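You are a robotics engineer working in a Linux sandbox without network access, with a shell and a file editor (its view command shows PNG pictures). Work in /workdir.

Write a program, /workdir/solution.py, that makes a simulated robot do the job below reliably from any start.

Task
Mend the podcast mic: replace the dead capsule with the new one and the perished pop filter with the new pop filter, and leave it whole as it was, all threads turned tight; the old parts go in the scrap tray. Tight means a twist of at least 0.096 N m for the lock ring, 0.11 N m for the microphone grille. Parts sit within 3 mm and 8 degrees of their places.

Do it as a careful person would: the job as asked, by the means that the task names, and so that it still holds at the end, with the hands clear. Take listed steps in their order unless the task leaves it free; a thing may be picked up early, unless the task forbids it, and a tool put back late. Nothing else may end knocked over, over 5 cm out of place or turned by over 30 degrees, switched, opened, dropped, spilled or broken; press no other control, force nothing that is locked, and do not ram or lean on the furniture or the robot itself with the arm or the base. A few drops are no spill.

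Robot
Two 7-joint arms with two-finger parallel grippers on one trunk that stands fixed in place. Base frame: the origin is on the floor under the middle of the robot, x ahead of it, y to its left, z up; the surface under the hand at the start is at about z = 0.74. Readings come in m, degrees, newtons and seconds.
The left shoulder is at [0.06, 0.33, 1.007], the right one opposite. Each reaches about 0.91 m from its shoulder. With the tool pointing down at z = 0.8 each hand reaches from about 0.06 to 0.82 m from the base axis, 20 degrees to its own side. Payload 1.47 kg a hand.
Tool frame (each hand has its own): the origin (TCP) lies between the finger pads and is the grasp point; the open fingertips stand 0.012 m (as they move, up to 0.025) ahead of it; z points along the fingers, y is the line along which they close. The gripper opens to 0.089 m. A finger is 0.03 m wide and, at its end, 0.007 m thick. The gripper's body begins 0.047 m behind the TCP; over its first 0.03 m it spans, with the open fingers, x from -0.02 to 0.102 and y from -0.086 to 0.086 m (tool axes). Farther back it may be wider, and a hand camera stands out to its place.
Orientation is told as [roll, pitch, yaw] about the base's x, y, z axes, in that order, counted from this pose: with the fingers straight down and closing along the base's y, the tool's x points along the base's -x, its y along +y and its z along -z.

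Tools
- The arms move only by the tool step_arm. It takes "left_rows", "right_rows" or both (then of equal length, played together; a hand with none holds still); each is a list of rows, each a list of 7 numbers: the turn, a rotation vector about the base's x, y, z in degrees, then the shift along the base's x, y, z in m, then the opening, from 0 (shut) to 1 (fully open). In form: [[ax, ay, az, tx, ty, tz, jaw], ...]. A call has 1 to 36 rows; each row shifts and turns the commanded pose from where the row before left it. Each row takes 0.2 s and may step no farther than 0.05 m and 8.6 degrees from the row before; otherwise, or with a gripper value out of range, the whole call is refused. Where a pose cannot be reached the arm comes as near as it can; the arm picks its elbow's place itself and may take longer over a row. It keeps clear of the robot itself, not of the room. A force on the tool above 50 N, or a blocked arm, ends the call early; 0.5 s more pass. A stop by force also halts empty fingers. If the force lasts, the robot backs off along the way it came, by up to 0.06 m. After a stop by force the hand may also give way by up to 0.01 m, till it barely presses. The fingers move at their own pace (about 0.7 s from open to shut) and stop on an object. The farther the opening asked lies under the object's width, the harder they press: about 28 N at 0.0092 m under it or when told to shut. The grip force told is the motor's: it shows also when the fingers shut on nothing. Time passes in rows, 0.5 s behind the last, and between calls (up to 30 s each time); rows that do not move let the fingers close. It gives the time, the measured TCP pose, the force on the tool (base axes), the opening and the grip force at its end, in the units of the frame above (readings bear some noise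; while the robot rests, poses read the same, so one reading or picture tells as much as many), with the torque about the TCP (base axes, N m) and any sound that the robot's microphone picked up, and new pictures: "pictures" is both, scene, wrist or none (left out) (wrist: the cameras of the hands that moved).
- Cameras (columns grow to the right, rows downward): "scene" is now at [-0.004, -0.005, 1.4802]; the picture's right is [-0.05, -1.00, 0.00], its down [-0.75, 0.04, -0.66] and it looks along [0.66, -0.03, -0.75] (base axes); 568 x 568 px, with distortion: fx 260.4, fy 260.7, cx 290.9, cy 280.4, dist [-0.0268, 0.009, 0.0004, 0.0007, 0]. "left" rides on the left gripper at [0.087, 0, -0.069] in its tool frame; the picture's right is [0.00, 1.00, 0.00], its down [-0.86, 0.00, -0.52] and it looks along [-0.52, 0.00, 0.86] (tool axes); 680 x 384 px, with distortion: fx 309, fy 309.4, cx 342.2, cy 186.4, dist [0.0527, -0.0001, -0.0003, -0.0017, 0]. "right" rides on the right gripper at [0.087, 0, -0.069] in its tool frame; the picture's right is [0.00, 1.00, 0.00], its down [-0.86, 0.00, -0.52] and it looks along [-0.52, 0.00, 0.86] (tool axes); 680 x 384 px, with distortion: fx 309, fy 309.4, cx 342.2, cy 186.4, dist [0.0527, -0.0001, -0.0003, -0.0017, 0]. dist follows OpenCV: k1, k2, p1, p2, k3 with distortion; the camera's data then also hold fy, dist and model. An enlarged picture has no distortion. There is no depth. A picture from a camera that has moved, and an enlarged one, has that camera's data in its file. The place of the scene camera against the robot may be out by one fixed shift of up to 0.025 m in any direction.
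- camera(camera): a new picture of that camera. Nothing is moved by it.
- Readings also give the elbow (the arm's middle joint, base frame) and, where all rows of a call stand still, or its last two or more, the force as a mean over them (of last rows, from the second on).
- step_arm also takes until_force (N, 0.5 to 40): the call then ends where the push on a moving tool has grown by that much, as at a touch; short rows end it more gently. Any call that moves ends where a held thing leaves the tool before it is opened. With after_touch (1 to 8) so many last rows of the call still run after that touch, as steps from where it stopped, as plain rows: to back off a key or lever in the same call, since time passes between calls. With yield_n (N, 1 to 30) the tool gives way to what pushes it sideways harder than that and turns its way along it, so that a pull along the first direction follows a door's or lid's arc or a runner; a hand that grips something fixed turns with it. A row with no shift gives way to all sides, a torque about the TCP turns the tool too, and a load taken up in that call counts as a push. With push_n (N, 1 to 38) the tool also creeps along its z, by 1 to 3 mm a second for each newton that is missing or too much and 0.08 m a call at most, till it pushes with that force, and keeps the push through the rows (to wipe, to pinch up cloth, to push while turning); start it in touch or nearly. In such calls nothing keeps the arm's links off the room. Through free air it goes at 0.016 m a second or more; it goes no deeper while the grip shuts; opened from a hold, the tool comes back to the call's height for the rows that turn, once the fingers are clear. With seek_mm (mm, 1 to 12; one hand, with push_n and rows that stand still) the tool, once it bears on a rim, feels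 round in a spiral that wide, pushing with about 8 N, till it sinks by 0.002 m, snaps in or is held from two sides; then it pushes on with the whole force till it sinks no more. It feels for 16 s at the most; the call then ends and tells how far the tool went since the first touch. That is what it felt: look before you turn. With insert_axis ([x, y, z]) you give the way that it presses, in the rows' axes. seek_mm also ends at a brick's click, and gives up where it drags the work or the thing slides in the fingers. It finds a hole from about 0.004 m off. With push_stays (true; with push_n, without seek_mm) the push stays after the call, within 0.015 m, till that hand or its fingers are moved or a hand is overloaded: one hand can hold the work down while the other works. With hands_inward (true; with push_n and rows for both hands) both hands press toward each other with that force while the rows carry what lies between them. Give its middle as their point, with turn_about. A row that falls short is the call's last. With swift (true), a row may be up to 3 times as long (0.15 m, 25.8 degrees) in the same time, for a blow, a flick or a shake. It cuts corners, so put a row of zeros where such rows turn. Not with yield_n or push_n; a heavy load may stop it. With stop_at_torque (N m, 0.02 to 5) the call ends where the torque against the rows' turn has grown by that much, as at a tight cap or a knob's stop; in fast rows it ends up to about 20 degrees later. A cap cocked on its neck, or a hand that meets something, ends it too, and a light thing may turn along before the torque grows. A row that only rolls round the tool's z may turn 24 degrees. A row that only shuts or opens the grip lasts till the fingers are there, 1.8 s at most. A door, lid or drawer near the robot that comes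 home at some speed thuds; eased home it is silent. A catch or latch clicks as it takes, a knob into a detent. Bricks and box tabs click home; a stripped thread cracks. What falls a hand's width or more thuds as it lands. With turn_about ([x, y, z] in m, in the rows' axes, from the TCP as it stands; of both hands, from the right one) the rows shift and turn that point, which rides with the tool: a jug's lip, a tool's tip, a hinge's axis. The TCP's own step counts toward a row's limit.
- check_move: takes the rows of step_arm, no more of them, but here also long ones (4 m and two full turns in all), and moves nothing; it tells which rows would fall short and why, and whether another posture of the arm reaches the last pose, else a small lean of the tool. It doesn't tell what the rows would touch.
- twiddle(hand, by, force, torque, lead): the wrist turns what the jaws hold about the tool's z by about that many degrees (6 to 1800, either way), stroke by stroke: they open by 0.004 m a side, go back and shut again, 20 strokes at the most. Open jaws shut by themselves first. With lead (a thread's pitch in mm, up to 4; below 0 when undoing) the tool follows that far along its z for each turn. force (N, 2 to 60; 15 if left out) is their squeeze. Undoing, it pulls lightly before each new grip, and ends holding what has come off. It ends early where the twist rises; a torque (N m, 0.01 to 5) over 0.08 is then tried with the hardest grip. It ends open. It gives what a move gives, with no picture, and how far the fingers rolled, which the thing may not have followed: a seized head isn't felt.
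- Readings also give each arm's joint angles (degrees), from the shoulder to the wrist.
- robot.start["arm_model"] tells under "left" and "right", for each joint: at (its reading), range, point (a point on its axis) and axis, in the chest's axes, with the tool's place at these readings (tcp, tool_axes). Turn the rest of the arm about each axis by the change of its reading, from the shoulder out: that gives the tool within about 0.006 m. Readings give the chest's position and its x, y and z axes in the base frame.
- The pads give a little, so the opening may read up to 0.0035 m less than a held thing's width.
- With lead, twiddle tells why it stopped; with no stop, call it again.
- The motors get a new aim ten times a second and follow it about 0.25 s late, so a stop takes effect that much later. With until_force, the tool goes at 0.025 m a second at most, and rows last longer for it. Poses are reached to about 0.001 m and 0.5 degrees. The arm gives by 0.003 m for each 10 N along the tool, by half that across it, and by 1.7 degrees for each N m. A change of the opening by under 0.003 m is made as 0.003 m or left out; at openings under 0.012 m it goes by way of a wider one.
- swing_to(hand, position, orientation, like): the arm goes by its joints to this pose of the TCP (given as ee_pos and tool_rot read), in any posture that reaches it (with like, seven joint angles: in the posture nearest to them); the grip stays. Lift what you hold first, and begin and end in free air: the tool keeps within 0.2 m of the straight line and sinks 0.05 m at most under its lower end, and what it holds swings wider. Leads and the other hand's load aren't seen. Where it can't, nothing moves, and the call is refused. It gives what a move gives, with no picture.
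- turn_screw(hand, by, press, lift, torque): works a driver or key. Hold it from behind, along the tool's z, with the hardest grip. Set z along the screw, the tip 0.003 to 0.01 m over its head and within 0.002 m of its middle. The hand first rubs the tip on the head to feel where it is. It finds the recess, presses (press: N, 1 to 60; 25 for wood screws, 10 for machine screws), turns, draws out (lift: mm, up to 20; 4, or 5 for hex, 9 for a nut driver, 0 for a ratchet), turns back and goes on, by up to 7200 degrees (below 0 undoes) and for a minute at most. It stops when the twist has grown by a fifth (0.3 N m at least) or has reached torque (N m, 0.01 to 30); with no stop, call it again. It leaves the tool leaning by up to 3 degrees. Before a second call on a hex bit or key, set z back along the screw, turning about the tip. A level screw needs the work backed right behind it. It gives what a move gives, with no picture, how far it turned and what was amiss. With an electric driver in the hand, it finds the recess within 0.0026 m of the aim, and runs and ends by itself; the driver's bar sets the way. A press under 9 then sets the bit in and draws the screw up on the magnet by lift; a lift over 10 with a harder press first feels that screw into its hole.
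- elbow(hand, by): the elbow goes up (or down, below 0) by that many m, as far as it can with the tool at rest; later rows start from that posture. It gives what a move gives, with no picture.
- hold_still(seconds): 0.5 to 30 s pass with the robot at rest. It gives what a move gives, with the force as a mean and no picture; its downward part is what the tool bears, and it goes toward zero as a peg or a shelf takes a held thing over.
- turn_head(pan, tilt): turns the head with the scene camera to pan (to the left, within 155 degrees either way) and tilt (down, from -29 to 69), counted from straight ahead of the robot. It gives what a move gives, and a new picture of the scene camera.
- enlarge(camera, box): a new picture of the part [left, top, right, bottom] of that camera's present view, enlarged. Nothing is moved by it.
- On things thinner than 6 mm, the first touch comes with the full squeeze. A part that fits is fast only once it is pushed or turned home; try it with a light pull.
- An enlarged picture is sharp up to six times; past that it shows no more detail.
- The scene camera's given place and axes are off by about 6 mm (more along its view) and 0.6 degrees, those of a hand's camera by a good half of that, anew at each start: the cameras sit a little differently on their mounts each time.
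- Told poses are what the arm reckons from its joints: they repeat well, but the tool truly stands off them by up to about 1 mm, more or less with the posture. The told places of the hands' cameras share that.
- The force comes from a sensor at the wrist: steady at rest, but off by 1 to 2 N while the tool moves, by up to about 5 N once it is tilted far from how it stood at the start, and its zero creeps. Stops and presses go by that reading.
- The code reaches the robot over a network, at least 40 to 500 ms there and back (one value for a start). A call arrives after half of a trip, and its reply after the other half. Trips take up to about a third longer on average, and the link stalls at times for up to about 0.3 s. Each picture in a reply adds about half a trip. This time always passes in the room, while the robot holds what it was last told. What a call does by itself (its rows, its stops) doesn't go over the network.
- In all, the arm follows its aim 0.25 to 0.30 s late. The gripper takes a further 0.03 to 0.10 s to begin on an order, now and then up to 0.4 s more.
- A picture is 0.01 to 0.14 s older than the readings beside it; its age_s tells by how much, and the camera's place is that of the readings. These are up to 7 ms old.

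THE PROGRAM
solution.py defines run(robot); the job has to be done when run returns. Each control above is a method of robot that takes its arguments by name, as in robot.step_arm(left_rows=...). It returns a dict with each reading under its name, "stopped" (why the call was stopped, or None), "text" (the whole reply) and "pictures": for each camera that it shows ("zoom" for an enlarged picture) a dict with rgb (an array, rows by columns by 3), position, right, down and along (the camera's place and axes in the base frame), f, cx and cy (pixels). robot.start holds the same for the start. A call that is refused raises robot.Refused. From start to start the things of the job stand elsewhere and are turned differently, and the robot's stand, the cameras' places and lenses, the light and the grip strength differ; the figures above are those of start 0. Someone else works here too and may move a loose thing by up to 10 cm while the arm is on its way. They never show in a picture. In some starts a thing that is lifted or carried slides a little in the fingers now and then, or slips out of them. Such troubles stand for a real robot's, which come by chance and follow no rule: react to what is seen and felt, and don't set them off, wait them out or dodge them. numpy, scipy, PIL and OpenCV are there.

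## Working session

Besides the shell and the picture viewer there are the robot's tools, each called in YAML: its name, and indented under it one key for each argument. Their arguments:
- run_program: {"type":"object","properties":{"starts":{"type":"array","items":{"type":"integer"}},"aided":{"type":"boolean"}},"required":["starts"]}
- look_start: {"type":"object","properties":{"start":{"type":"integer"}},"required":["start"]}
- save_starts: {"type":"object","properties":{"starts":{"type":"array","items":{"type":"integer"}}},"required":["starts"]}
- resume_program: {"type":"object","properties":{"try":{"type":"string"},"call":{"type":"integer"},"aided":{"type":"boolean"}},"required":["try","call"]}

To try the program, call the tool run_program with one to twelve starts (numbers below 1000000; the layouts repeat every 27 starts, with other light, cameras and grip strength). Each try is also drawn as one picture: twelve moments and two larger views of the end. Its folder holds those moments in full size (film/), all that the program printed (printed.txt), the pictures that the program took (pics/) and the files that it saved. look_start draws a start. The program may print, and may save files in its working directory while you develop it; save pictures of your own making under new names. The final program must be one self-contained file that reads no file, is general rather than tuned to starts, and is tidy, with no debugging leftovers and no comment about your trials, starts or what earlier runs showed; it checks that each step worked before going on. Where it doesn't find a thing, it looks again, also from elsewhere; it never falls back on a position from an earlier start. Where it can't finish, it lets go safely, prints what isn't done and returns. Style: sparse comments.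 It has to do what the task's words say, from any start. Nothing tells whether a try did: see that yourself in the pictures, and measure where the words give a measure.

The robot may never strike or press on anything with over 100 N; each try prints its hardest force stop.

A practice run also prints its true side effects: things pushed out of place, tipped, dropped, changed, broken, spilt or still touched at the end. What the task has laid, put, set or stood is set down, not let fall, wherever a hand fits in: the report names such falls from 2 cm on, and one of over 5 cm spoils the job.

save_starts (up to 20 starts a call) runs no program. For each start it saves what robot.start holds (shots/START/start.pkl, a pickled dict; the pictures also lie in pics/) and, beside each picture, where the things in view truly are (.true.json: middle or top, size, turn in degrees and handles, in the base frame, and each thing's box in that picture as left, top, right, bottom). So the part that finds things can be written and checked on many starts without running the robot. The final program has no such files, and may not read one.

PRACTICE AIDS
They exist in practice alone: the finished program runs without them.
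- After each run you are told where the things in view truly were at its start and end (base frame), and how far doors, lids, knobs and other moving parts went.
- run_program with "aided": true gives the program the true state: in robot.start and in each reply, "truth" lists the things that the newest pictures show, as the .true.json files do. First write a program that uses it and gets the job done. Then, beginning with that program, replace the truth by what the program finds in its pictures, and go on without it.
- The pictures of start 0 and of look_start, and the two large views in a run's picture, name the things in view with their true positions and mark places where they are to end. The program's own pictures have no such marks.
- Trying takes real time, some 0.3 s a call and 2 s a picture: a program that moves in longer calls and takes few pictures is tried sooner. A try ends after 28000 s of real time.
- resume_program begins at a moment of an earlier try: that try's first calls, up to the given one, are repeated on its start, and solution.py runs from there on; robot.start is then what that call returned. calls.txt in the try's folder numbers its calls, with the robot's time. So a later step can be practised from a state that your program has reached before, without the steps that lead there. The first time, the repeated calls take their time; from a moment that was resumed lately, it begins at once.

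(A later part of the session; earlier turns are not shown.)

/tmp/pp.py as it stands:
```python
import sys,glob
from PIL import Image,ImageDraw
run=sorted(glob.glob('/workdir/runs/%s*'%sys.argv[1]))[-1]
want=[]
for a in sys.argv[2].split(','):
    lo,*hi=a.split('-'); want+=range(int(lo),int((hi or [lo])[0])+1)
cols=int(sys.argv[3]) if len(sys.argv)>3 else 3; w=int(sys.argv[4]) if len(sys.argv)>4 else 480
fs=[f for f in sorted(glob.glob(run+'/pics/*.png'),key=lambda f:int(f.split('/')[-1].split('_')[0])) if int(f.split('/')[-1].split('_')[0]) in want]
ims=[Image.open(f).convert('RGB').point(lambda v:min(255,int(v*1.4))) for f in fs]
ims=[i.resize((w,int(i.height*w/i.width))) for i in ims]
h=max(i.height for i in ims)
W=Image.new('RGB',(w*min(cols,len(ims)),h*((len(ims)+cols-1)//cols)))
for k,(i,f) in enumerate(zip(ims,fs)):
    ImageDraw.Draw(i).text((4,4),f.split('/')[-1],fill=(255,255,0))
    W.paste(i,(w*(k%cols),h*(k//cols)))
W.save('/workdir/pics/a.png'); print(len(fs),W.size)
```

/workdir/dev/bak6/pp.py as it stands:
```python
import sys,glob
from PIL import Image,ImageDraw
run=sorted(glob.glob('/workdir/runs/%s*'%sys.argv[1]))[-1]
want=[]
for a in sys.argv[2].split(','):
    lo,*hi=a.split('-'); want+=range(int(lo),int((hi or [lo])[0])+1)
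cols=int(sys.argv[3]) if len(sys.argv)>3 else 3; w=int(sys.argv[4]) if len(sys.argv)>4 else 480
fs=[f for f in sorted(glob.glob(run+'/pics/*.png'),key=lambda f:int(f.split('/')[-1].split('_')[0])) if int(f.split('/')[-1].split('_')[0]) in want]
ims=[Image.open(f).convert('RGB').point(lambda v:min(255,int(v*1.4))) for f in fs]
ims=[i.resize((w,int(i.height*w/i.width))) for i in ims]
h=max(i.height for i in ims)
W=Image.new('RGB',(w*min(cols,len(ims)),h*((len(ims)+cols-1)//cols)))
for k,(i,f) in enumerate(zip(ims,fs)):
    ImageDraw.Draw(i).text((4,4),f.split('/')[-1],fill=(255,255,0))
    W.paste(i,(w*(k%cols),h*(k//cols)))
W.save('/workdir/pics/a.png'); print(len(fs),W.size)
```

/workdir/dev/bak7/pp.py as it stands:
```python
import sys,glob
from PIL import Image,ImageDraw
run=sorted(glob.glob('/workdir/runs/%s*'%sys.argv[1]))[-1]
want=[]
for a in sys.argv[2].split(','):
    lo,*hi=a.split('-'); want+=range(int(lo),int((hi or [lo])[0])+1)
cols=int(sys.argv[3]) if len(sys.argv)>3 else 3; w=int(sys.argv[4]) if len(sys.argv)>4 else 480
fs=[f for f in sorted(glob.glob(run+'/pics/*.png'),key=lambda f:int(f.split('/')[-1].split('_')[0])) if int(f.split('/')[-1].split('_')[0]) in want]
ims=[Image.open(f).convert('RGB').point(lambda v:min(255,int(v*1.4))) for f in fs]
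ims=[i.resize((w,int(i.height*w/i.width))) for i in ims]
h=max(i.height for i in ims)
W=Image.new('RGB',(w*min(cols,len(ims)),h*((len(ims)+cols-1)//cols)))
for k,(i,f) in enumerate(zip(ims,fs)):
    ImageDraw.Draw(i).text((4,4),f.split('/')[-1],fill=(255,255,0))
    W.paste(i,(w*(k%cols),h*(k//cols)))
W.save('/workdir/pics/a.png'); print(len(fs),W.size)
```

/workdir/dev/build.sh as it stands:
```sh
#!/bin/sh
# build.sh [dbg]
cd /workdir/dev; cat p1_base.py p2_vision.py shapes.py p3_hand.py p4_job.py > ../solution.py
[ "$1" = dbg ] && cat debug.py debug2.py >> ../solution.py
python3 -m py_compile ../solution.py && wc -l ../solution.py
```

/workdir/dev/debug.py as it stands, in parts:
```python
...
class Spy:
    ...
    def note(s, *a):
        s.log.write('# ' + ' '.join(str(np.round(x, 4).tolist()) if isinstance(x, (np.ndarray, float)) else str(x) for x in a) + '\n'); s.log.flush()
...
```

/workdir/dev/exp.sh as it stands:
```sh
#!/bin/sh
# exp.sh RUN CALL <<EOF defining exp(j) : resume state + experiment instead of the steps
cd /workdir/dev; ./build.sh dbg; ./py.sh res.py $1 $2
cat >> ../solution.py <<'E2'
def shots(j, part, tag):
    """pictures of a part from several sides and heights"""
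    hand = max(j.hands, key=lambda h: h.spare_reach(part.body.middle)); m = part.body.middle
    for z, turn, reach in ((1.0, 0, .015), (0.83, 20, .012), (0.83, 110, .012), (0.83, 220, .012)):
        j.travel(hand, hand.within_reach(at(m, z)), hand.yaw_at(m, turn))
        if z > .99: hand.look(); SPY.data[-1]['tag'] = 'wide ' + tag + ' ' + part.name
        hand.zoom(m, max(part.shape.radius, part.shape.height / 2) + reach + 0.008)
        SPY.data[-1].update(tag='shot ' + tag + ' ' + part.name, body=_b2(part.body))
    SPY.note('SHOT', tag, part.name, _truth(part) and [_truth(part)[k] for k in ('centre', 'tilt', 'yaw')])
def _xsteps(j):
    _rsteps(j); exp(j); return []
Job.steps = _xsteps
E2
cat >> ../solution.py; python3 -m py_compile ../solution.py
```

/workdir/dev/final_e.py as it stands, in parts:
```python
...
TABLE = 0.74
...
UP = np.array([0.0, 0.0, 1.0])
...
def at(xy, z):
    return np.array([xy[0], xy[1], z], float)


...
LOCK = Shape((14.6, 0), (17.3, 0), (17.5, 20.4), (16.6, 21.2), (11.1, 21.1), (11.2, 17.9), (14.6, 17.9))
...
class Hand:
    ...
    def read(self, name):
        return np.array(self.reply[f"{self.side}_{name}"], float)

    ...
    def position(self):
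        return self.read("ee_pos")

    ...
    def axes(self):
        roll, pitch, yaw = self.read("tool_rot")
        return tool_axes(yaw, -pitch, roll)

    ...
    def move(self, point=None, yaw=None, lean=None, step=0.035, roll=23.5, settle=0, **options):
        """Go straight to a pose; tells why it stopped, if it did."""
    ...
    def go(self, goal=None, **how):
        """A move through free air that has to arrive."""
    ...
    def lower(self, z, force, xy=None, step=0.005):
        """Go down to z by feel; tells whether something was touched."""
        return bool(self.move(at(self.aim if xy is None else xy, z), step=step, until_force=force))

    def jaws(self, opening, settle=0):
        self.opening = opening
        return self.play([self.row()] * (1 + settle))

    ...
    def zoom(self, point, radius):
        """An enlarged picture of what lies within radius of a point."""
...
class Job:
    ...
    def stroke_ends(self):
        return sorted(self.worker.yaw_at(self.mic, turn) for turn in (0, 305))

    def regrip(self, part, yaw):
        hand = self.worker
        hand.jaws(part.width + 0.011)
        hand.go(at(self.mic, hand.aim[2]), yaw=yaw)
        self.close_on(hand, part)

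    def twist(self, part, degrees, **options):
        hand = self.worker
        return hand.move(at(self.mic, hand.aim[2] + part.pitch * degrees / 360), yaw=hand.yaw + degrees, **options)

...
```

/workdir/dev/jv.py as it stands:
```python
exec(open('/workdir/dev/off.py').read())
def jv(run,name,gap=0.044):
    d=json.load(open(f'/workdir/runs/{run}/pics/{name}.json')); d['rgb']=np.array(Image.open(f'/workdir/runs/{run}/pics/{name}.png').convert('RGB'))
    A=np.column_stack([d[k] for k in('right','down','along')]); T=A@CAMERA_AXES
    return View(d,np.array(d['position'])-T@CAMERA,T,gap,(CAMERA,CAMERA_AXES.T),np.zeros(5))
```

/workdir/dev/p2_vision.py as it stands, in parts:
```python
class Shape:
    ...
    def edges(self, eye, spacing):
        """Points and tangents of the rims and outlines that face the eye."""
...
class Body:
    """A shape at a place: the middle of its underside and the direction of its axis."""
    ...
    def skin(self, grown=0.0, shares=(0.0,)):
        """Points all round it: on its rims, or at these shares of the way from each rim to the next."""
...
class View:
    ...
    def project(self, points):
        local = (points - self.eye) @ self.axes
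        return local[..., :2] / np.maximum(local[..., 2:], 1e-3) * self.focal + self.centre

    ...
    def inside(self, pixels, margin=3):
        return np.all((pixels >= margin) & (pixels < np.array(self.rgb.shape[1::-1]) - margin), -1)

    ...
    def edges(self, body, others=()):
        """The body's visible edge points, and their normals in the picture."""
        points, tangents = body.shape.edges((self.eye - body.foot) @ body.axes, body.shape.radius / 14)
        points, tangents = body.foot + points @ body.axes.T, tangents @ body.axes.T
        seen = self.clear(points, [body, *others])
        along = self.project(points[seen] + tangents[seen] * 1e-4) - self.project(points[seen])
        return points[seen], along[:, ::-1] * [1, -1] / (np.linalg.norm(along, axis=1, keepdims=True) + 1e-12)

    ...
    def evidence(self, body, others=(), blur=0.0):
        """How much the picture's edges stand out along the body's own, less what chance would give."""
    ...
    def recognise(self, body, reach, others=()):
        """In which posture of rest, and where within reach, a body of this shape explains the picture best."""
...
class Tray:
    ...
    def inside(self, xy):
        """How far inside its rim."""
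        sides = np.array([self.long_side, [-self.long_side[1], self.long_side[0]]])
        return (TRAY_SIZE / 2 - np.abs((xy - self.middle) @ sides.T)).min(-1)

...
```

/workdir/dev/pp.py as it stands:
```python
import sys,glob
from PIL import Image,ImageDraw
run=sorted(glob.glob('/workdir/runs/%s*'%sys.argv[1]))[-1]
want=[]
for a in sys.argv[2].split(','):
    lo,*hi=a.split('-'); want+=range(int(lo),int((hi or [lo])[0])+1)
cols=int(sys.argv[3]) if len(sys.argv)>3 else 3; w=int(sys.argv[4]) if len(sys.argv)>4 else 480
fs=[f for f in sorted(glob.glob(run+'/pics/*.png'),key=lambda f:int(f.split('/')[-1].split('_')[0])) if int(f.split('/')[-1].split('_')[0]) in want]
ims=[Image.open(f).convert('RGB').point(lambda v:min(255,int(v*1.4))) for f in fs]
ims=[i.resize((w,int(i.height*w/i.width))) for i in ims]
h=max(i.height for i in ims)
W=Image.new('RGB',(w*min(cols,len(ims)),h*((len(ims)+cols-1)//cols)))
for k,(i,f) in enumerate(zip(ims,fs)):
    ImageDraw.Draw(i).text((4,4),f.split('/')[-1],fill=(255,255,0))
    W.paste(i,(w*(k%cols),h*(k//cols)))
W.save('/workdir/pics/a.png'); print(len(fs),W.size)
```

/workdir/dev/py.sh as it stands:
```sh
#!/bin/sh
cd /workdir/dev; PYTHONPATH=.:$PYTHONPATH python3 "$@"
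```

run_program:
  starts: [921,1005,1090,1202]

```text
start 921: the program ran to its end; ended at 795 s after 421 calls; force stops 0; side effects: none; picture: runs/082_start921/film.png
truly, at the start (base frame, m): podcast mic middle [0.612, 0.037, 0.795], turned -70.0 degrees; new capsule middle [0.493, -0.273, 0.765], turned -88.0 degrees; new pop filter middle [0.557, -0.251, 0.755], turned -162.0 degrees; foam windshield middle [0.612, 0.037, 0.875], turned -70.0 degrees; microphone grille middle [0.612, 0.037, 0.86], turned -70.0 degrees; scrap top [0.478, 0.249, 0.744], turned -82.0 degrees; scrap tray middle [0.478, 0.249, 0.752], turned -82.0 degrees; spares board middle [0.561, -0.276, 0.745], turned -68.0 degrees
truly, at the end (base frame, m): podcast mic middle [0.612, 0.037, 0.795], turned -70.0 degrees; resonator cap middle [0.612, 0.037, 0.872], turned -64.0 degrees; foam windshield middle [0.612, 0.037, 0.875], turned -67.0 degrees; microphone grille middle [0.612, 0.037, 0.86], turned 122.0 degrees; dead capsule middle [0.481, 0.225, 0.763], turned 33.0 degrees; perished pop filter middle [0.475, 0.267, 0.753], turned 40.0 degrees; scrap top [0.479, 0.249, 0.744], turned -82.0 degrees; scrap tray middle [0.479, 0.249, 0.752], turned -82.0 degrees; spares board middle [0.561, -0.276, 0.745], turned -68.0 degrees; red tour t-shirt middle [0.55, 0.701, 0.781], its own corners (two of the hem, then the upper outer ends) [[0.414, 0.745, 0.742], [0.55, 0.719, 0.741], [0.464, 0.624, 0.743], [0.48, 0.779, 0.741]], the middle of its top edge [0.689, 0.692, 0.749], 13% lying open
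Trouble: the fingers are not round the resonator cap
The mic is mended.

start 1005: the program ran to its end; ended at 504 s after 272 calls; force stops 0; side effects: none; picture: runs/082_start1005/film.png
truly, at the start (base frame, m): podcast mic middle [0.637, 0.098, 0.795], turned -100.0 degrees; new capsule middle [0.755, -0.024, 0.759], turned 152.0 degrees; new pop filter middle [0.77, -0.167, 0.755], turned -121.0 degrees; foam windshield middle [0.637, 0.098, 0.875], turned -100.0 degrees; microphone grille middle [0.637, 0.098, 0.86], turned -100.0 degrees; scrap top [0.666, 0.359, 0.744], turned -107.0 degrees; scrap tray middle [0.666, 0.359, 0.752], turned -107.0 degrees
truly, at the end (base frame, m): podcast mic middle [0.623, 0.081, 0.795], turned -61.0 degrees; new capsule middle [0.755, -0.024, 0.759], turned 152.0 degrees; damping ring middle [0.623, 0.082, 0.857], turned -30.0 degrees; resonator cap middle [0.613, -0.041, 0.745], turned -108.0 degrees; new pop filter middle [0.77, -0.167, 0.755], turned -121.0 degrees; foam windshield middle [0.706, 0.22, 0.768], turned -19.0 degrees; lock ring middle [0.623, 0.081, 0.858], turned -23.0 degrees; microphone grille middle [0.604, 0.232, 0.773], turned 120.0 degrees; dead capsule middle [0.623, 0.081, 0.855], turned -56.0 degrees; perished pop filter middle [0.66, 0.334, 0.753], turned -46.0 degrees; scrap top [0.666, 0.359, 0.744], turned -107.0 degrees; scrap tray middle [0.666, 0.359, 0.752], turned -107.0 degrees
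Trouble: the lock ring slipped out of the fingers
Trouble: the fingers did not get hold of the damping ring
Trouble: the fingers did not get hold of the damping ring
Trouble: the fingers did not get hold of the damping ring
Trouble: the fingers did not get hold of the damping ring
Trouble: the fingers did not get hold of the damping ring
Trouble: the fingers did not get hold of the damping ring
Trouble: the fingers did not get hold of the damping ring
Trouble: the fingers did not get hold of the damping ring
Not done: take off the damping ring; take off the dead capsule; fit the new capsule; fit the damping ring; fit the lock ring; fit the resonator cap; fit the new pop filter; fit the grille; fit the foam windshield; scrap the dead capsule; scrap the perished pop filter

start 1090: the program ran to its end; ended at 842 s after 405 calls; force stops 0; side effects: none; picture: runs/082_start1090/film.png
truly, at the start (base frame, m): podcast mic middle [0.602, 0.061, 0.795], turned -112.0 degrees; new capsule middle [0.723, -0.149, 0.765], turned -113.0 degrees; new pop filter middle [0.62, -0.315, 0.755], turned -35.0 degrees; foam windshield middle [0.602, 0.061, 0.875], turned -112.0 degrees; microphone grille middle [0.602, 0.061, 0.86], turned -112.0 degrees; scrap top [0.638, 0.321, 0.744], turned -55.0 degrees; scrap tray middle [0.638, 0.321, 0.752], turned -55.0 degrees; spares board middle [0.666, -0.272, 0.745], turned -86.0 degrees
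truly, at the end (base frame, m): podcast mic middle [0.602, 0.061, 0.795], turned -112.0 degrees; foam windshield middle [0.601, 0.06, 0.875], turned -137.0 degrees; microphone grille middle [0.602, 0.061, 0.86], turned 76.0 degrees; dead capsule middle [0.624, 0.342, 0.763], turned 5.0 degrees; perished pop filter middle [0.655, 0.304, 0.753], turned 2.0 degrees; scrap top [0.639, 0.321, 0.744], turned -55.0 degrees; scrap tray middle [0.639, 0.321, 0.752], turned -55.0 degrees; spares board middle [0.666, -0.272, 0.745], turned -86.0 degrees
The mic is mended.

start 1202: the program ran to its end; ended at 913 s after 444 calls; force stops 0; side effects: none; picture: runs/082_start1202/film.png
truly, at the start (base frame, m): podcast mic middle [0.658, 0.016, 0.795], turned -94.0 degrees; new capsule middle [0.624, -0.26, 0.765], turned -81.0 degrees; new pop filter middle [0.549, -0.44, 0.755], turned 136.0 degrees; foam windshield middle [0.658, 0.016, 0.875], turned -94.0 degrees; microphone grille middle [0.658, 0.016, 0.86], turned -94.0 degrees; scrap top [0.642, 0.219, 0.744], turned -118.0 degrees; scrap tray middle [0.642, 0.219, 0.752], turned -118.0 degrees; spares board middle [0.582, -0.381, 0.745], turned -93.0 degrees
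truly, at the end (base frame, m): podcast mic middle [0.657, 0.017, 0.795], turned -93.0 degrees; damping ring middle [0.657, 0.016, 0.857], turned -88.0 degrees; foam windshield middle [0.658, 0.017, 0.875], turned -90.0 degrees; microphone grille middle [0.657, 0.017, 0.86], turned 90.0 degrees; dead capsule middle [0.627, 0.192, 0.763], turned -29.0 degrees; perished pop filter middle [0.643, 0.24, 0.753], turned -44.0 degrees; scrap top [0.642, 0.219, 0.744], turned -118.0 degrees; spares board middle [0.582, -0.381, 0.745], turned -93.0 degrees; scrap tray middle [0.642, 0.219, 0.752], turned -118.0 degrees; red tour t-shirt middle [0.6, 0.651, 0.781], its own corners (two of the hem, then the upper outer ends) [[0.464, 0.695, 0.742], [0.6, 0.669, 0.741], [0.514, 0.574, 0.743], [0.53, 0.729, 0.741]], the middle of its top edge [0.739, 0.642, 0.749], 13% lying open
Trouble: the perished pop filter slipped out of the fingers
Trouble: the lock ring slipped out of the fingers
The mic is mended.
```

```bash
cmp /workdir/solution.py /workdir/dev/final_e.py && echo same
```

```text
same
```

```bash
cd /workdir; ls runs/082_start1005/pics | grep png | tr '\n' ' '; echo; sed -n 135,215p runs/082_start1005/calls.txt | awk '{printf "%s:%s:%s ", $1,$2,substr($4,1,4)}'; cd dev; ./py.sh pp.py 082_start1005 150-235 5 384
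```

```text
000_left.png 000_right.png 000_scene.png 001_left.png 002_right.png 004_left.png 007_left.png 009_right.png 012_right.png 013_right.png 014_zoom.png 015_right.png 020_zoom.png 022_zoom.png 025_zoom.png 032_zoom.png 035_zoom.png 037_zoom.png 041_zoom.png 049_zoom.png 054_left.png 055_zoom.png 062_zoom.png 067_zoom.png 094_zoom.png 098_left.png 099_zoom.png 105_zoom.png 108_zoom.png 116_zoom.png 119_left.png 120_zoom.png 126_zoom.png 129_zoom.png 135_zoom.png 137_left.png 138_zoom.png 144_zoom.png 147_zoom.png 175_zoom.png 182_zoom.png 198_zoom.png 202_left.png 203_zoom.png 208_zoom.png 209_left.png 214_right.png 215_zoom.png 217_right.png 218_zoom.png 223_zoom.png 224_left.png 226_zoom.png 232_zoom.png 239_zoom.png 245_zoom.png 252_zoom.png 258_zoom.png 265_zoom.png 271_zoom.png 277_zoom.png 284_zoom.png 290_zoom.png 296_zoom.png 303_zoom.png 309_zoom.png 
135:263.6:step 136:267.3:step 137:268.8:step 138:270.7:step 139:272.0:step 140:273.4:step 141:276.9:step 142:278.4:step 143:278.8:enla 144:282.4:step 145:284.4:step 146:285.7:step 147:287.2:step 148:288.7:step 149:289.0:enla 150:292.6:step 151:293.9:step 152:295.0:step 153:296.8:step 154:298.9:step 155:300.4:step 156:302.5:step 157:303.8:step 158:305.8:step 159:309.8:step 160:311.3:step 161:313.0:step 162:315.1:step 163:316.6:step 164:316.9:enla 165:321.1:step 166:323.9:step 167:324.3:came 168:325.0:enla 169:327.1:step 170:331.6:step 171:332.9:step 172:334.6:step 173:334.9:enla 174:336.9:came 175:339.0:step 176:343.5:step 177:346.8:step 178:347.1:came 179:347.9:enla 180:355.4:step 181:355.7:came 182:356.5:enla 183:363.1:step 184:364.7:elbo 185:368.2:step 186:368.5:enla 187:369.2:came 188:371.1:step 189:371.4:enla 190:374.9:step 191:376.2:step 192:377.5:step 193:379.2:step 194:380.5:step 195:380.8:enla 196:384.2:step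 197:385.5:step 198:386.8:step 199:388.5:step 200:389.8:step 201:390.1:enla 202:393.5:step 203:394.8:step 204:396.1:step 205:397.6:step 206:399.1:step 207:399.4:enla 208:402.8:step 209:404.1:step 210:405.4:step 211:407.1:step 212:408.4:step 213:408.7:enla 214:412.1:step 215:413.4:step 15 (1920, 651)
```

View /workdir/pics/a.png

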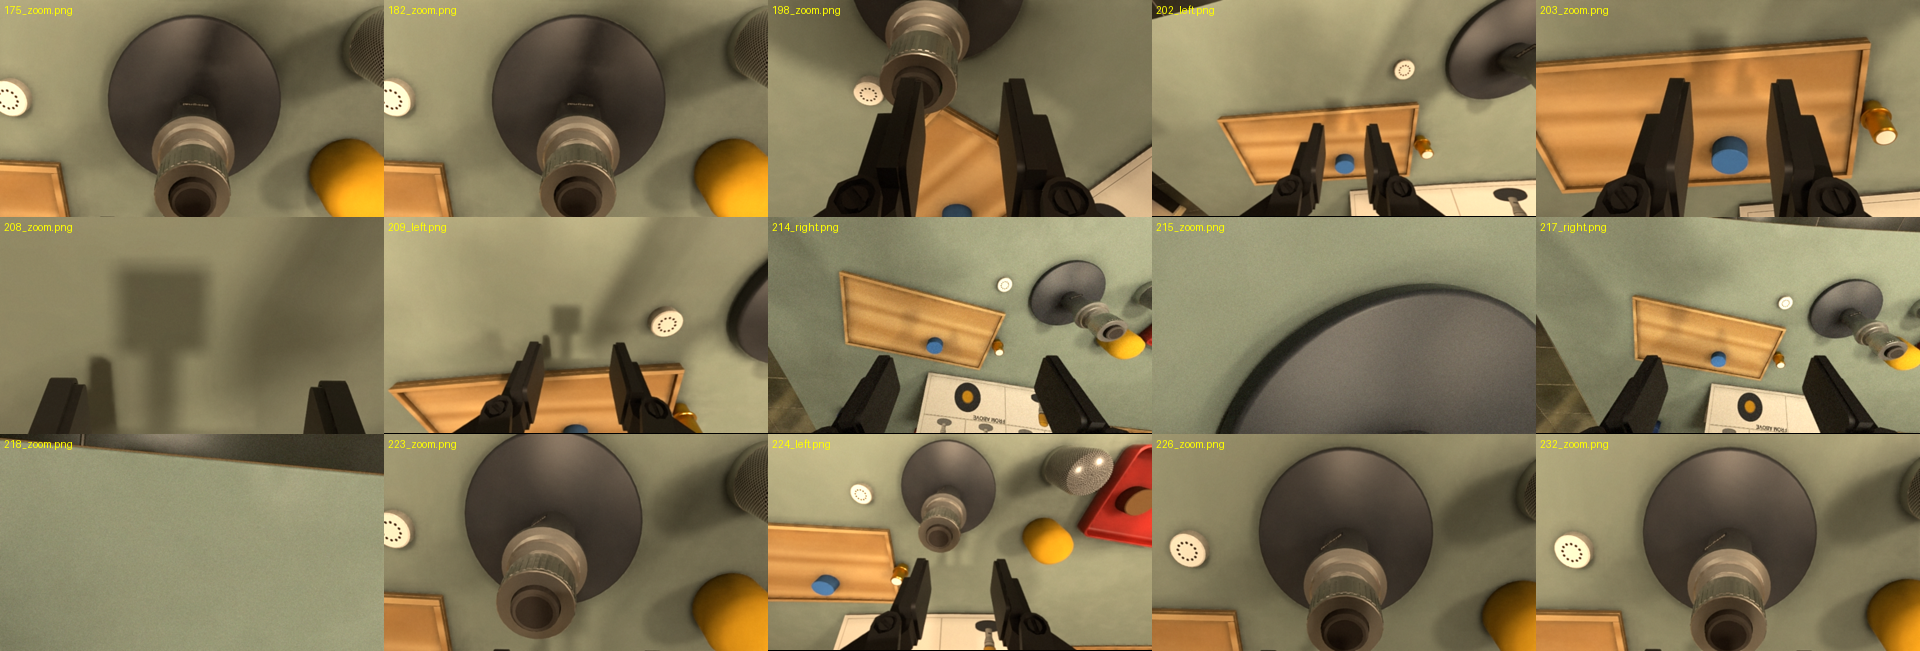

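```bash
cd /workdir/dev; ./exp.sh 077_start39 113 <<'EOF'
def exp(j):
    h = j.worker = j.left; h.resting = False; j.right.resting = True; h.correction = np.zeros(5)
    j.mic = h.position[:2].copy(); p = j.lock; p.upset = True; h.opening = p.wide
    def T(tag):
        h.zoom(at(j.mic, 0.85), 0.04)
        SPY.note(tag, *[(n, [SPY.now[n][k] for k in ('centre', 'tilt', 'yaw')]) for n in ('lock ring', 'podcast mic', 'damping ring') if n in SPY.now])
    T('start')
    h.lower(p.seat + p.hold, 6, j.mic)
    first, last = j.stroke_ends()
    j.regrip(p, first); T('gripped')
    j.twist(p, 20); T('20')
    h.move(h.aim + 0.006 * UP, step=0.003, until_force=5); T('lift')
    j.regrip(p, first); T('regripped')
    for d in (23, 23, 46, 46, 70, 70):
        j.twist(p, d); T('twist')
    h.move(h.aim + 0.006 * UP, step=0.003, until_force=5); T('lift')
    h.jaws(p.wide)
EOF
cat > /tmp/t12.py <<'EOF'
exec(open('/workdir/dev/jv.py').read())
for run,n in (('082_start1005','218_zoom'),('076_start39','187_zoom')):
  v=jv(run,n,0.089)
  h,w=v.rgb.shape[:2]
  ray=v.axes@np.array([*(np.array([w/2,h/2])-v.centre)/v.focal,1]); p=v.eye+ray*(TABLE+0.0105-v.eye[2])/ray[2]
  print(run,p)
  for d in [(-0.02,0),(-0.03,0),(-0.04,0),(-0.03,0.02),(-0.03,-0.02),(-0.05,0)]:
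    b=Body(LOCK,at(p[:2]+np.array(d),TABLE))
    f,q=v.recognise(b,0.015,[])
    print(d,f.middle,round(f.tilt),round(q,2),round(v.evidence(f,[]),1),round(v.inside(v.project(f.skin())).mean(),2),len(v.edges(f)[0]))
EOF
timeout 120 ./py.sh /tmp/t12.py
```

```text
1704 ../solution.py
('take_off', ['lock ring'])
082_start1005 [ 0.51 -0.1   0.75]
(-0.02, 0) [ 0.49 -0.09  0.76] 90 0.55 2.2 1.0 276
(-0.03, 0) [ 0.47 -0.09  0.76] 90 0.85 2.9 0.71 97
(-0.04, 0) [ 0.47 -0.11  0.76] 90 0.88 2.8 0.71 95
(-0.03, 0.02) [ 0.47 -0.07  0.76] 90 0.85 2.9 0.71 99
(-0.03, -0.02) [ 0.47 -0.12  0.76] 90 0.88 2.8 0.71 91
(-0.05, 0) [ 0.46 -0.11  0.75] 0 0.62 0.4 0.21 52
076_start39 [ 0.36 -0.25  0.75]
(-0.02, 0) [ 0.34 -0.26  0.76] 90 0.57 0.7 1.0 275
(-0.03, 0) [ 0.32 -0.24  0.76] 90 0.87 1.6 0.29 54
(-0.04, 0) [ 0.32 -0.24  0.76] 90 0.87 1.6 0.29 54
(-0.03, 0.02) [ 0.32 -0.24  0.76] 90 0.87 1.8 0.29 54
(-0.03, -0.02) [ 0.32 -0.28  0.76] 90 0.85 1.3 0.71 99
(-0.05, 0) [ 0.31 -0.25  0.76] 90 0.85 0.2 0.28 70
```

resume_program:
  try: "082_start1005"
  call: 149
  aided: true

```text
start 1005: the program ran to its end; ended at 332 s after 34 calls; force stops 0; side effects: none; picture: runs/083_start1005/film.png
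truly, at the start (base frame, m): podcast mic middle [0.637, 0.098, 0.795], turned -100.0 degrees; new capsule middle [0.755, -0.024, 0.759], turned 152.0 degrees; new pop filter middle [0.77, -0.167, 0.755], turned -121.0 degrees; foam windshield middle [0.637, 0.098, 0.875], turned -100.0 degrees; microphone grille middle [0.637, 0.098, 0.86], turned -100.0 degrees; scrap top [0.666, 0.359, 0.744], turned -107.0 degrees; scrap tray middle [0.666, 0.359, 0.752], turned -107.0 degrees
truly, at the end (base frame, m): podcast mic middle [0.637, 0.098, 0.795], turned -100.0 degrees; new capsule middle [0.755, -0.024, 0.759], turned 152.0 degrees; resonator cap middle [0.613, -0.041, 0.745], turned -108.0 degrees; new pop filter middle [0.77, -0.167, 0.755], turned -121.0 degrees; foam windshield middle [0.706, 0.22, 0.768], turned -19.0 degrees; lock ring middle [0.637, 0.098, 0.858], turned -40.0 degrees; microphone grille middle [0.604, 0.232, 0.773], turned 120.0 degrees; dead capsule middle [0.637, 0.098, 0.855], turned -100.0 degrees; perished pop filter middle [0.66, 0.334, 0.753], turned -46.0 degrees; scrap top [0.666, 0.359, 0.744], turned -107.0 degrees; scrap tray middle [0.666, 0.359, 0.752], turned -107.0 degrees
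The mic is mended.
t 332 calls 35 cpu 1
```

```bash
cd /workdir; cp dev/final_e.py solution.py; grep -v "enlarge\|camera" runs/083_start1005/log.txt | sed 's/ j\[[^]]*\]//; s/@.*//' | cut -c1-250
```

```text
0 289.0 start R -> p[0.3997,-0.38,1.0299] r[0.1,-0.2,-15.1] F[-0.1,-0.1,-0.5] M[0.01,-0.02,0.0] gap0.0889 g0.1 pic0 
# start ('lock ring', [[0.637, 0.098, 0.858], 0, 43.0]) ('podcast mic', [[0.637, 0.098, 0.795], 0, -100.0]) ('damping ring', [[0.636, 0.098, 0.857], 0, -101.0])
4 294.1 step_arm L n12 turn[-0.1,0.1,-0.0] shift[0.0,0.0,-54.8] jaw0.0510 until_force=6 -> p[0.6367,0.0969,0.8703] r[0.1,0.0,-7.1] F[0.4,0.4,0.0] M[-0.08,0.05,0.01] gap0.0504 g0.1 
5 295.4 step_arm L n1 turn[0.0,0.0,0.0] shift[0.0,0.0,0.0] jaw0.0450 -> p[0.6367,0.097,0.8705] r[0.1,0.0,-7.1] F[0.3,0.5,0.1] M[-0.09,0.05,0.01] gap0.0444 g0.0 
6 296.5 step_arm L n1 turn[0.0,0.0,0.1] shift[0.0,0.0,0.0] jaw0.0450 -> p[0.6367,0.097,0.8705] r[0.1,0.0,-7.1] F[0.3,0.3,-0.1] M[-0.07,0.04,0.01] gap0.0444 g0.0 
7 298.4 step_arm L n1 turn[0.0,0.0,0.0] shift[0.0,0.0,0.0] jaw0.0280 -> p[0.6366,0.0968,0.8706] r[0.1,0.0,-7.1] F[0.3,0.2,0.0] M[-0.06,0.04,0.03] gap0.0343 g27.2 
# gripped ('lock ring', [[0.637, 0.098, 0.858], 0, 43.0]) ('podcast mic', [[0.637, 0.098, 0.795], 0, -100.0]) ('damping ring', [[0.636, 0.098, 0.857], 0, -101.0])
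9 300.2 step_arm L n2 turn[-0.0,0.0,20.0] shift[0.0,-0.1,0.1] jaw0.0280 -> p[0.6366,0.097,0.8706] r[-0.1,0.3,12.7] F[0.3,1.2,0.0] M[-0.08,0.04,-0.25] gap0.0348 g27.4 
# 20 ('lock ring', [[0.637, 0.098, 0.858], 0, 45.0]) ('podcast mic', [[0.637, 0.098, 0.795], 0, -100.0]) ('damping ring', [[0.636, 0.098, 0.857], 0, -101.0])
11 302.3 step_arm L n3 turn[0.0,0.0,0.0] shift[0.0,0.0,6.0] jaw0.0280 until_force=5 -> p[0.6367,0.097,0.8707] r[0.0,0.3,12.7] F[0.4,0.3,0.2] M[-0.06,0.06,0.02] gap0.0348 g28.1 STOP stopped in row 3 (left hand): the force on the tool changed by as muc
# lift ('lock ring', [[0.637, 0.098, 0.858], 0, 45.0]) ('podcast mic', [[0.637, 0.098, 0.795], 0, -100.0]) ('damping ring', [[0.636, 0.098, 0.857], 0, -101.0])
13 304.1 step_arm L n1 turn[0.0,0.0,0.0] shift[0.0,0.0,0.0] jaw0.0450 -> p[0.6366,0.097,0.8705] r[0.1,0.4,13.2] F[0.6,0.4,0.0] M[-0.08,0.09,0.01] gap0.0449 g0.1 
14 305.4 step_arm L n2 turn[0.1,-0.3,-19.7] shift[-0.1,-0.2,0.0] jaw0.0450 -> p[0.6367,0.0964,0.8708] r[0.0,-0.3,-6.9] F[0.5,0.3,0.4] M[-0.06,0.08,0.0] gap0.0449 g0.2 
15 307.3 step_arm L n1 turn[0.0,0.0,0.0] shift[0.0,0.0,0.0] jaw0.0280 -> p[0.6368,0.0965,0.8706] r[0.0,-0.3,-6.7] F[0.3,0.4,0.2] M[-0.07,0.05,0.01] gap0.0343 g27.5 
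# regripped ('lock ring', [[0.637, 0.097, 0.858], 0, 45.0]) ('podcast mic', [[0.637, 0.098, 0.795], 0, -100.0]) ('damping ring', [[0.636, 0.098, 0.857], 0, -101.0])
17 309.1 step_arm L n2 turn[0.0,0.2,23.0] shift[-0.1,0.3,0.1] jaw0.0280 -> p[0.6368,0.0969,0.8707] r[0.0,0.1,16.6] F[0.5,0.8,0.0] M[-0.09,0.04,0.01] gap0.0343 g26.7 
# twist ('lock ring', [[0.637, 0.097, 0.858], 1, 68.0]) ('podcast mic', [[0.637, 0.098, 0.795], 0, -100.0]) ('damping ring', [[0.636, 0.098, 0.857], 0, -101.0])
19 310.8 step_arm L n1 turn[0.0,0.0,23.0] shift[0.0,0.0,0.1] jaw0.0280 -> p[0.6364,0.0972,0.8708] r[0.0,0.0,39.4] F[1.2,1.0,0.4] M[-0.04,0.0,0.01] gap0.0343 g26.6 
# twist ('lock ring', [[0.637, 0.097, 0.858], 1, 91.0]) ('podcast mic', [[0.637, 0.098, 0.795], 0, -100.0]) ('damping ring', [[0.636, 0.098, 0.857], 0, -101.0])
21 312.6 step_arm L n2 turn[0.0,0.0,46.0] shift[0.0,0.0,0.2] jaw0.0280 -> p[0.6365,0.0973,0.8707] r[0.0,0.1,85.7] F[0.1,1.0,0.3] M[-0.07,0.05,0.01] gap0.0343 g27.2 
# twist ('lock ring', [[0.637, 0.097, 0.858], 1, 137.0]) ('podcast mic', [[0.637, 0.098, 0.795], 0, -100.0]) ('damping ring', [[0.636, 0.098, 0.857], 0, -101.0])
23 314.5 step_arm L n2 turn[0.0,0.0,46.0] shift[0.0,0.0,0.2] jaw0.0280 -> p[0.6362,0.0971,0.8715] r[0.1,0.0,131.4] F[-0.4,1.0,-0.1] M[-0.05,0.09,0.01] gap0.0343 g27.3 
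# twist ('lock ring', [[0.637, 0.097, 0.859], 0, -177.0]) ('podcast mic', [[0.637, 0.098, 0.795], 0, -100.0]) ('damping ring', [[0.636, 0.098, 0.857], 0, -101.0])
25 316.6 step_arm L n3 turn[0.0,0.0,70.0] shift[0.0,0.0,0.2] jaw0.0280 -> p[0.636,0.0968,0.8714] r[-0.3,0.1,-158.7] F[0.3,0.0,0.0] M[-0.1,0.1,0.0] gap0.0343 g27.2 
# twist ('lock ring', [[0.637, 0.098, 0.859], 1, -107.0]) ('podcast mic', [[0.637, 0.098, 0.795], 0, -100.0]) ('damping ring', [[0.636, 0.098, 0.857], 0, -100.0])
27 318.8 step_arm L n3 turn[0.0,0.0,70.0] shift[0.0,0.0,0.2] jaw0.0280 -> p[0.6364,0.0966,0.8712] r[-0.2,0.2,-88.7] F[0.4,0.2,0.0] M[-0.08,0.05,0.01] gap0.0343 g27.3 
# twist ('lock ring', [[0.637, 0.098, 0.859], 1, -37.0]) ('podcast mic', [[0.637, 0.098, 0.795], 0, -100.0]) ('damping ring', [[0.636, 0.098, 0.857], 0, -100.0])
29 320.9 step_arm L n3 turn[0.0,0.0,0.0] shift[0.0,0.0,6.0] jaw0.0280 until_force=5 -> p[0.6362,0.0968,0.8776] r[-0.1,0.2,-88.6] F[0.3,0.4,-0.1] M[-0.07,0.05,0.01] gap0.0343 g26.7 
# lift ('lock ring', [[0.637, 0.098, 0.865], 1, -37.0]) ('podcast mic', [[0.637, 0.098, 0.795], 0, -100.0])
31 322.7 step_arm L n1 turn[0.0,0.0,0.0] shift[0.0,0.0,0.0] jaw0.0510 -> p[0.6362,0.0967,0.8775] r[-0.2,0.2,-88.6] F[0.4,0.2,0.0] M[-0.04,0.06,0.01] gap0.0508 g0.0 
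32 323.8 step_arm L n1 turn[0.0,0.0,0.0] shift[0.0,0.0,32.9] jaw0.0510 -> p[0.6363,0.0963,0.9103] r[-0.2,0.2,-88.7] F[0.3,0.4,0.1] M[-0.08,0.06,0.01] gap0.0504 g0.1 
33 328.0 step_arm L n14 turn[-0.1,-0.1,-286.4] shift[0.0,0.0,0.0] jaw0.0510 -> p[0.6364,0.0972,0.9107] r[0.1,-0.1,-15.0] F[0.7,0.5,0.3] M[-0.09,0.1,0.01] gap0.0508 g0.1 
34 331.7 step_arm L n14 turn[-0.0,0.0,30.4] shift[-236.4,283.2,119.4] jaw0.0510 -> p[0.3994,0.3807,1.0296] r[-0.2,-0.1,15.3] F[0.6,0.6,0.1] M[-0.1,0.08,0.01] gap0.0508 g0.0 
```

```bash
cd /workdir/dev; ./exp.sh 077_start39 113 <<'EOF'
def exp(j):
    h = j.worker = j.left; h.resting = False; j.right.resting = True; h.correction = np.zeros(5)
    j.mic = h.position[:2].copy(); p = j.lock; p.upset = True; h.opening = p.wide
    def T(tag):
        h.zoom(at(j.mic, 0.85), 0.04)
        SPY.note(tag, *[(n, [SPY.now[n][k] for k in ('centre', 'tilt', 'yaw')]) for n in ('lock ring', 'podcast mic') if n in SPY.now])
    z = p.seat + p.hold
    first, last = j.stroke_ends()
    def lift():
        r = h.move(h.aim + 0.006 * UP, step=0.003, until_force=5); T('lift %s' % bool(r)); return r
    def drop():
        h.jaws(p.wide, settle=2); h.go(at(j.mic, z)); T('dropped')
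    h.lower(z, 6, j.mic)
    SPY.note('B: in first'); j.regrip(p, first + 70); T('gripped')
    j.twist(p, -60, roll=8, stop_at_torque=0.2); T('-60')
    for d in (46, 23, 23, 46): j.twist(p, d, roll=8, stop_at_torque=0.2); T('twist')
    lift(); drop()
    SPY.note('plain'); j.regrip(p, first); j.twist(p, 20); T('20'); lift(); lift(); drop()
    SPY.note('A: lift only'); j.regrip(p, first); lift(); lift(); drop()
    SPY.note('in 20, back 40'); j.regrip(p, first + 30); j.twist(p, -20, roll=8); T('-20'); j.twist(p, 40, roll=8); T('40'); lift(); drop()
    h.jaws(p.wide)
EOF
```

```text
1704 ../solution.py
('take_off', ['lock ring'])
```

resume_program:
  try: "082_start1005"
  call: 149
  aided: true

```text
start 1005: the program ran to its end; ended at 364 s after 59 calls; force stops 0; side effects: none; picture: runs/084_start1005/film.png
truly, at the start (base frame, m): podcast mic middle [0.637, 0.098, 0.795], turned -100.0 degrees; new capsule middle [0.755, -0.024, 0.759], turned 152.0 degrees; new pop filter middle [0.77, -0.167, 0.755], turned -121.0 degrees; foam windshield middle [0.637, 0.098, 0.875], turned -100.0 degrees; microphone grille middle [0.637, 0.098, 0.86], turned -100.0 degrees; scrap top [0.666, 0.359, 0.744], turned -107.0 degrees; scrap tray middle [0.666, 0.359, 0.752], turned -107.0 degrees
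truly, at the end (base frame, m): podcast mic middle [0.637, 0.098, 0.795], turned -100.0 degrees; new capsule middle [0.755, -0.024, 0.759], turned 152.0 degrees; damping ring middle [0.637, 0.098, 0.857], turned -101.0 degrees; resonator cap middle [0.613, -0.041, 0.745], turned -108.0 degrees; new pop filter middle [0.77, -0.167, 0.755], turned -121.0 degrees; foam windshield middle [0.706, 0.22, 0.768], turned -19.0 degrees; lock ring middle [0.637, 0.098, 0.858], turned 147.0 degrees; microphone grille middle [0.604, 0.232, 0.773], turned 120.0 degrees; dead capsule middle [0.637, 0.098, 0.855], turned -100.0 degrees; perished pop filter middle [0.66, 0.334, 0.753], turned -46.0 degrees; scrap top [0.666, 0.359, 0.744], turned -107.0 degrees; scrap tray middle [0.666, 0.359, 0.752], turned -107.0 degrees
The mic is mended.
t 364 calls 60 cpu 1
```

```bash
cd /workdir; cp dev/final_e.py solution.py; grep -v "enlarge\|camera\|jaw0.0450\|jaw0.0510" runs/084_start1005/log.txt | sed 's/ j\[[^]]*\]//; s/@.*//; s/step_arm L //' | cut -c1-215
```

```text
0 289.0 start R -> p[0.3998,-0.38,1.0299] r[0.1,-0.2,-15.1] F[-0.1,-0.1,-0.5] M[0.01,-0.02,0.0] gap0.0889 g0.0 pic0 
# B: in first
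6 298.2 n1 turn[0.0,0.0,0.0] shift[0.0,0.0,0.0] jaw0.0280 -> p[0.6363,0.0968,0.8709] r[0.1,0.1,63.0] F[0.6,0.3,0.3] M[-0.06,0.11,-0.01] gap0.0343 g27.1 
# gripped ('lock ring', [[0.637, 0.098, 0.858], 0, 43.0]) ('podcast mic', [[0.637, 0.098, 0.795], 0, -100.0])
8 301.4 n9 turn[0.0,-0.0,-60.0] shift[0.1,-0.1,-0.2] jaw0.0280 stop_at_torque=0.2 -> p[0.6363,0.0967,0.8708] r[0.1,0.0,3.0] F[0.3,0.6,3.0] M[-0.11,0.07,0.03] gap0.0343 g26.8 
# -60 ('lock ring', [[0.637, 0.098, 0.858], 0, -17.0]) ('podcast mic', [[0.637, 0.098, 0.795], 0, -100.0])
10 304.1 n6 turn[0.0,0.0,46.0] shift[0.0,0.0,0.2] jaw0.0280 stop_at_torque=0.2 -> p[0.6363,0.0967,0.8709] r[0.0,0.0,49.2] F[0.9,0.3,1.0] M[-0.1,0.07,-0.01] gap0.0343 g27.5 
# twist ('lock ring', [[0.637, 0.098, 0.858], 0, 29.0]) ('podcast mic', [[0.637, 0.098, 0.795], 0, -100.0])
12 306.1 n3 turn[0.0,0.0,23.0] shift[0.0,0.0,0.1] jaw0.0280 stop_at_torque=0.2 -> p[0.6363,0.0972,0.8709] r[0.1,0.0,72.0] F[0.5,0.6,0.8] M[-0.09,0.06,0.01] gap0.0343 g26.8 
# twist ('lock ring', [[0.637, 0.098, 0.858], 0, 52.0]) ('podcast mic', [[0.637, 0.098, 0.795], 0, -100.0])
14 308.2 n3 turn[0.0,0.0,23.0] shift[0.0,0.0,0.1] jaw0.0280 stop_at_torque=0.2 -> p[0.6367,0.0969,0.871] r[0.0,0.1,95.1] F[0.5,0.3,0.3] M[-0.06,0.07,0.01] gap0.0343 g27.6 
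# twist ('lock ring', [[0.637, 0.098, 0.858], 0, 75.0]) ('podcast mic', [[0.637, 0.098, 0.795], 0, -100.0])
16 310.8 n6 turn[0.0,0.0,46.0] shift[0.0,0.0,0.2] jaw0.0280 stop_at_torque=0.2 -> p[0.6366,0.0967,0.871] r[0.1,0.2,141.2] F[0.1,0.4,0.4] M[-0.08,0.02,0.01] gap0.0343 g27.2 
# twist ('lock ring', [[0.637, 0.098, 0.858], 0, 121.0]) ('podcast mic', [[0.637, 0.098, 0.795], 0, -100.0])
18 312.9 n3 turn[0.0,0.0,0.0] shift[0.0,0.0,6.0] jaw0.0280 until_force=5 -> p[0.6363,0.0969,0.8761] r[0.1,0.1,141.0] F[0.3,0.2,0.1] M[-0.06,0.04,0.01] gap0.0343 g27.2 
# lift False ('lock ring', [[0.637, 0.098, 0.864], 0, 121.0]) ('podcast mic', [[0.637, 0.098, 0.795], 0, -100.0])
# dropped ('lock ring', [[0.637, 0.098, 0.858], 0, 124.0]) ('podcast mic', [[0.637, 0.098, 0.795], 0, -100.0])
# plain
25 322.5 n1 turn[0.0,0.0,0.0] shift[0.0,0.0,0.0] jaw0.0280 -> p[0.6366,0.0968,0.8699] r[0.1,-0.1,-7.1] F[0.7,0.0,0.4] M[0.01,0.1,-0.01] gap0.0343 g27.1 
26 323.9 n2 turn[0.0,0.0,20.0] shift[0.1,0.0,0.1] jaw0.0280 -> p[0.6364,0.0968,0.87] r[-0.1,0.0,13.1] F[-1.6,1.2,1.0] M[-0.01,0.06,-0.11] gap0.0348 g28.1 
# 20 ('lock ring', [[0.637, 0.098, 0.858], 0, 127.0]) ('podcast mic', [[0.637, 0.098, 0.795], 0, -100.0])
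28 325.9 n3 turn[0.0,0.0,0.0] shift[0.0,0.0,6.0] jaw0.0280 until_force=5 -> p[0.6364,0.0968,0.87] r[-0.1,0.0,13.2] F[0.2,0.1,0.2] M[-0.01,0.08,0.0] gap0.0348 g28.0 STOP stopped in row 3 (left hand): the force on the
# lift True ('lock ring', [[0.637, 0.098, 0.858], 0, 127.0]) ('podcast mic', [[0.637, 0.098, 0.795], 0, -100.0])
30 328.2 n4 turn[0.1,0.0,0.0] shift[0.0,0.0,6.0] jaw0.0280 until_force=5 -> p[0.6366,0.097,0.8702] r[-0.1,0.0,13.2] F[0.4,0.5,0.4] M[-0.09,0.05,0.01] gap0.0348 g27.6 STOP stopped in row 4 (left hand): the force on t
# lift True ('lock ring', [[0.637, 0.098, 0.858], 1, 126.0]) ('podcast mic', [[0.637, 0.098, 0.795], 0, -100.0])
# dropped ('lock ring', [[0.637, 0.098, 0.858], 0, 126.0]) ('podcast mic', [[0.637, 0.098, 0.795], 0, -100.0])
# A: lift only
37 336.1 n1 turn[0.0,0.0,0.0] shift[0.0,0.0,0.0] jaw0.0280 -> p[0.6371,0.0966,0.8706] r[0.4,0.0,-7.1] F[0.2,0.3,0.4] M[-0.07,0.04,0.01] gap0.0341 g25.1 
38 337.8 n4 turn[-0.1,0.0,-0.0] shift[0.0,0.0,6.0] jaw0.0280 until_force=5 -> p[0.6369,0.0967,0.8763] r[0.3,0.0,-7.1] F[0.3,0.0,0.3] M[-0.02,0.04,0.01] gap0.0341 g24.4 
# lift False ('lock ring', [[0.637, 0.098, 0.864], 1, 126.0]) ('podcast mic', [[0.637, 0.098, 0.795], 0, -100.0])
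40 339.9 n3 turn[0.0,0.0,0.0] shift[0.0,0.0,6.0] jaw0.0280 until_force=5 -> p[0.6372,0.0969,0.8827] r[0.3,0.0,-7.1] F[0.8,0.3,0.0] M[-0.07,0.11,0.0] gap0.0341 g24.8 
# lift False ('lock ring', [[0.637, 0.098, 0.87], 1, 126.0]) ('podcast mic', [[0.637, 0.098, 0.795], 0, -100.0])
# dropped ('lock ring', [[0.637, 0.098, 0.858], 0, 130.0]) ('podcast mic', [[0.637, 0.098, 0.795], 0, -100.0])
# in 20, back 40
47 347.9 n1 turn[0.0,0.0,0.0] shift[0.0,0.0,0.0] jaw0.0280 -> p[0.637,0.0971,0.8705] r[0.0,0.2,23.0] F[0.4,0.4,0.3] M[-0.05,0.09,0.01] gap0.0341 g24.6 
48 349.6 n4 turn[0.0,-0.1,-20.0] shift[0.0,-0.1,-0.1] jaw0.0280 -> p[0.6371,0.0968,0.8705] r[0.0,0.2,3.1] F[1.1,-0.3,0.1] M[0.02,0.11,0.02] gap0.0341 g24.3 
# -20 ('lock ring', [[0.637, 0.098, 0.858], 0, 110.0]) ('podcast mic', [[0.637, 0.098, 0.795], 0, -100.0])
50 352.0 n5 turn[0.0,0.0,40.0] shift[0.0,0.0,0.1] jaw0.0280 -> p[0.6372,0.0971,0.8705] r[0.0,0.3,43.2] F[0.4,0.8,0.2] M[-0.07,0.1,0.01] gap0.0341 g23.7 
# 40 ('lock ring', [[0.637, 0.097, 0.858], 0, 150.0]) ('podcast mic', [[0.637, 0.098, 0.795], 0, -100.0])
52 354.1 n3 turn[0.0,0.0,0.0] shift[0.0,0.0,6.0] jaw0.0280 until_force=5 -> p[0.637,0.0969,0.8763] r[0.0,0.3,43.0] F[0.4,0.2,-0.2] M[-0.05,0.06,0.02] gap0.0341 g23.8 
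# lift False ('lock ring', [[0.637, 0.097, 0.864], 0, 150.0]) ('podcast mic', [[0.637, 0.098, 0.795], 0, -100.0])
# dropped ('lock ring', [[0.637, 0.098, 0.858], 0, 147.0]) ('podcast mic', [[0.637, 0.098, 0.795], 0, -100.0])
```

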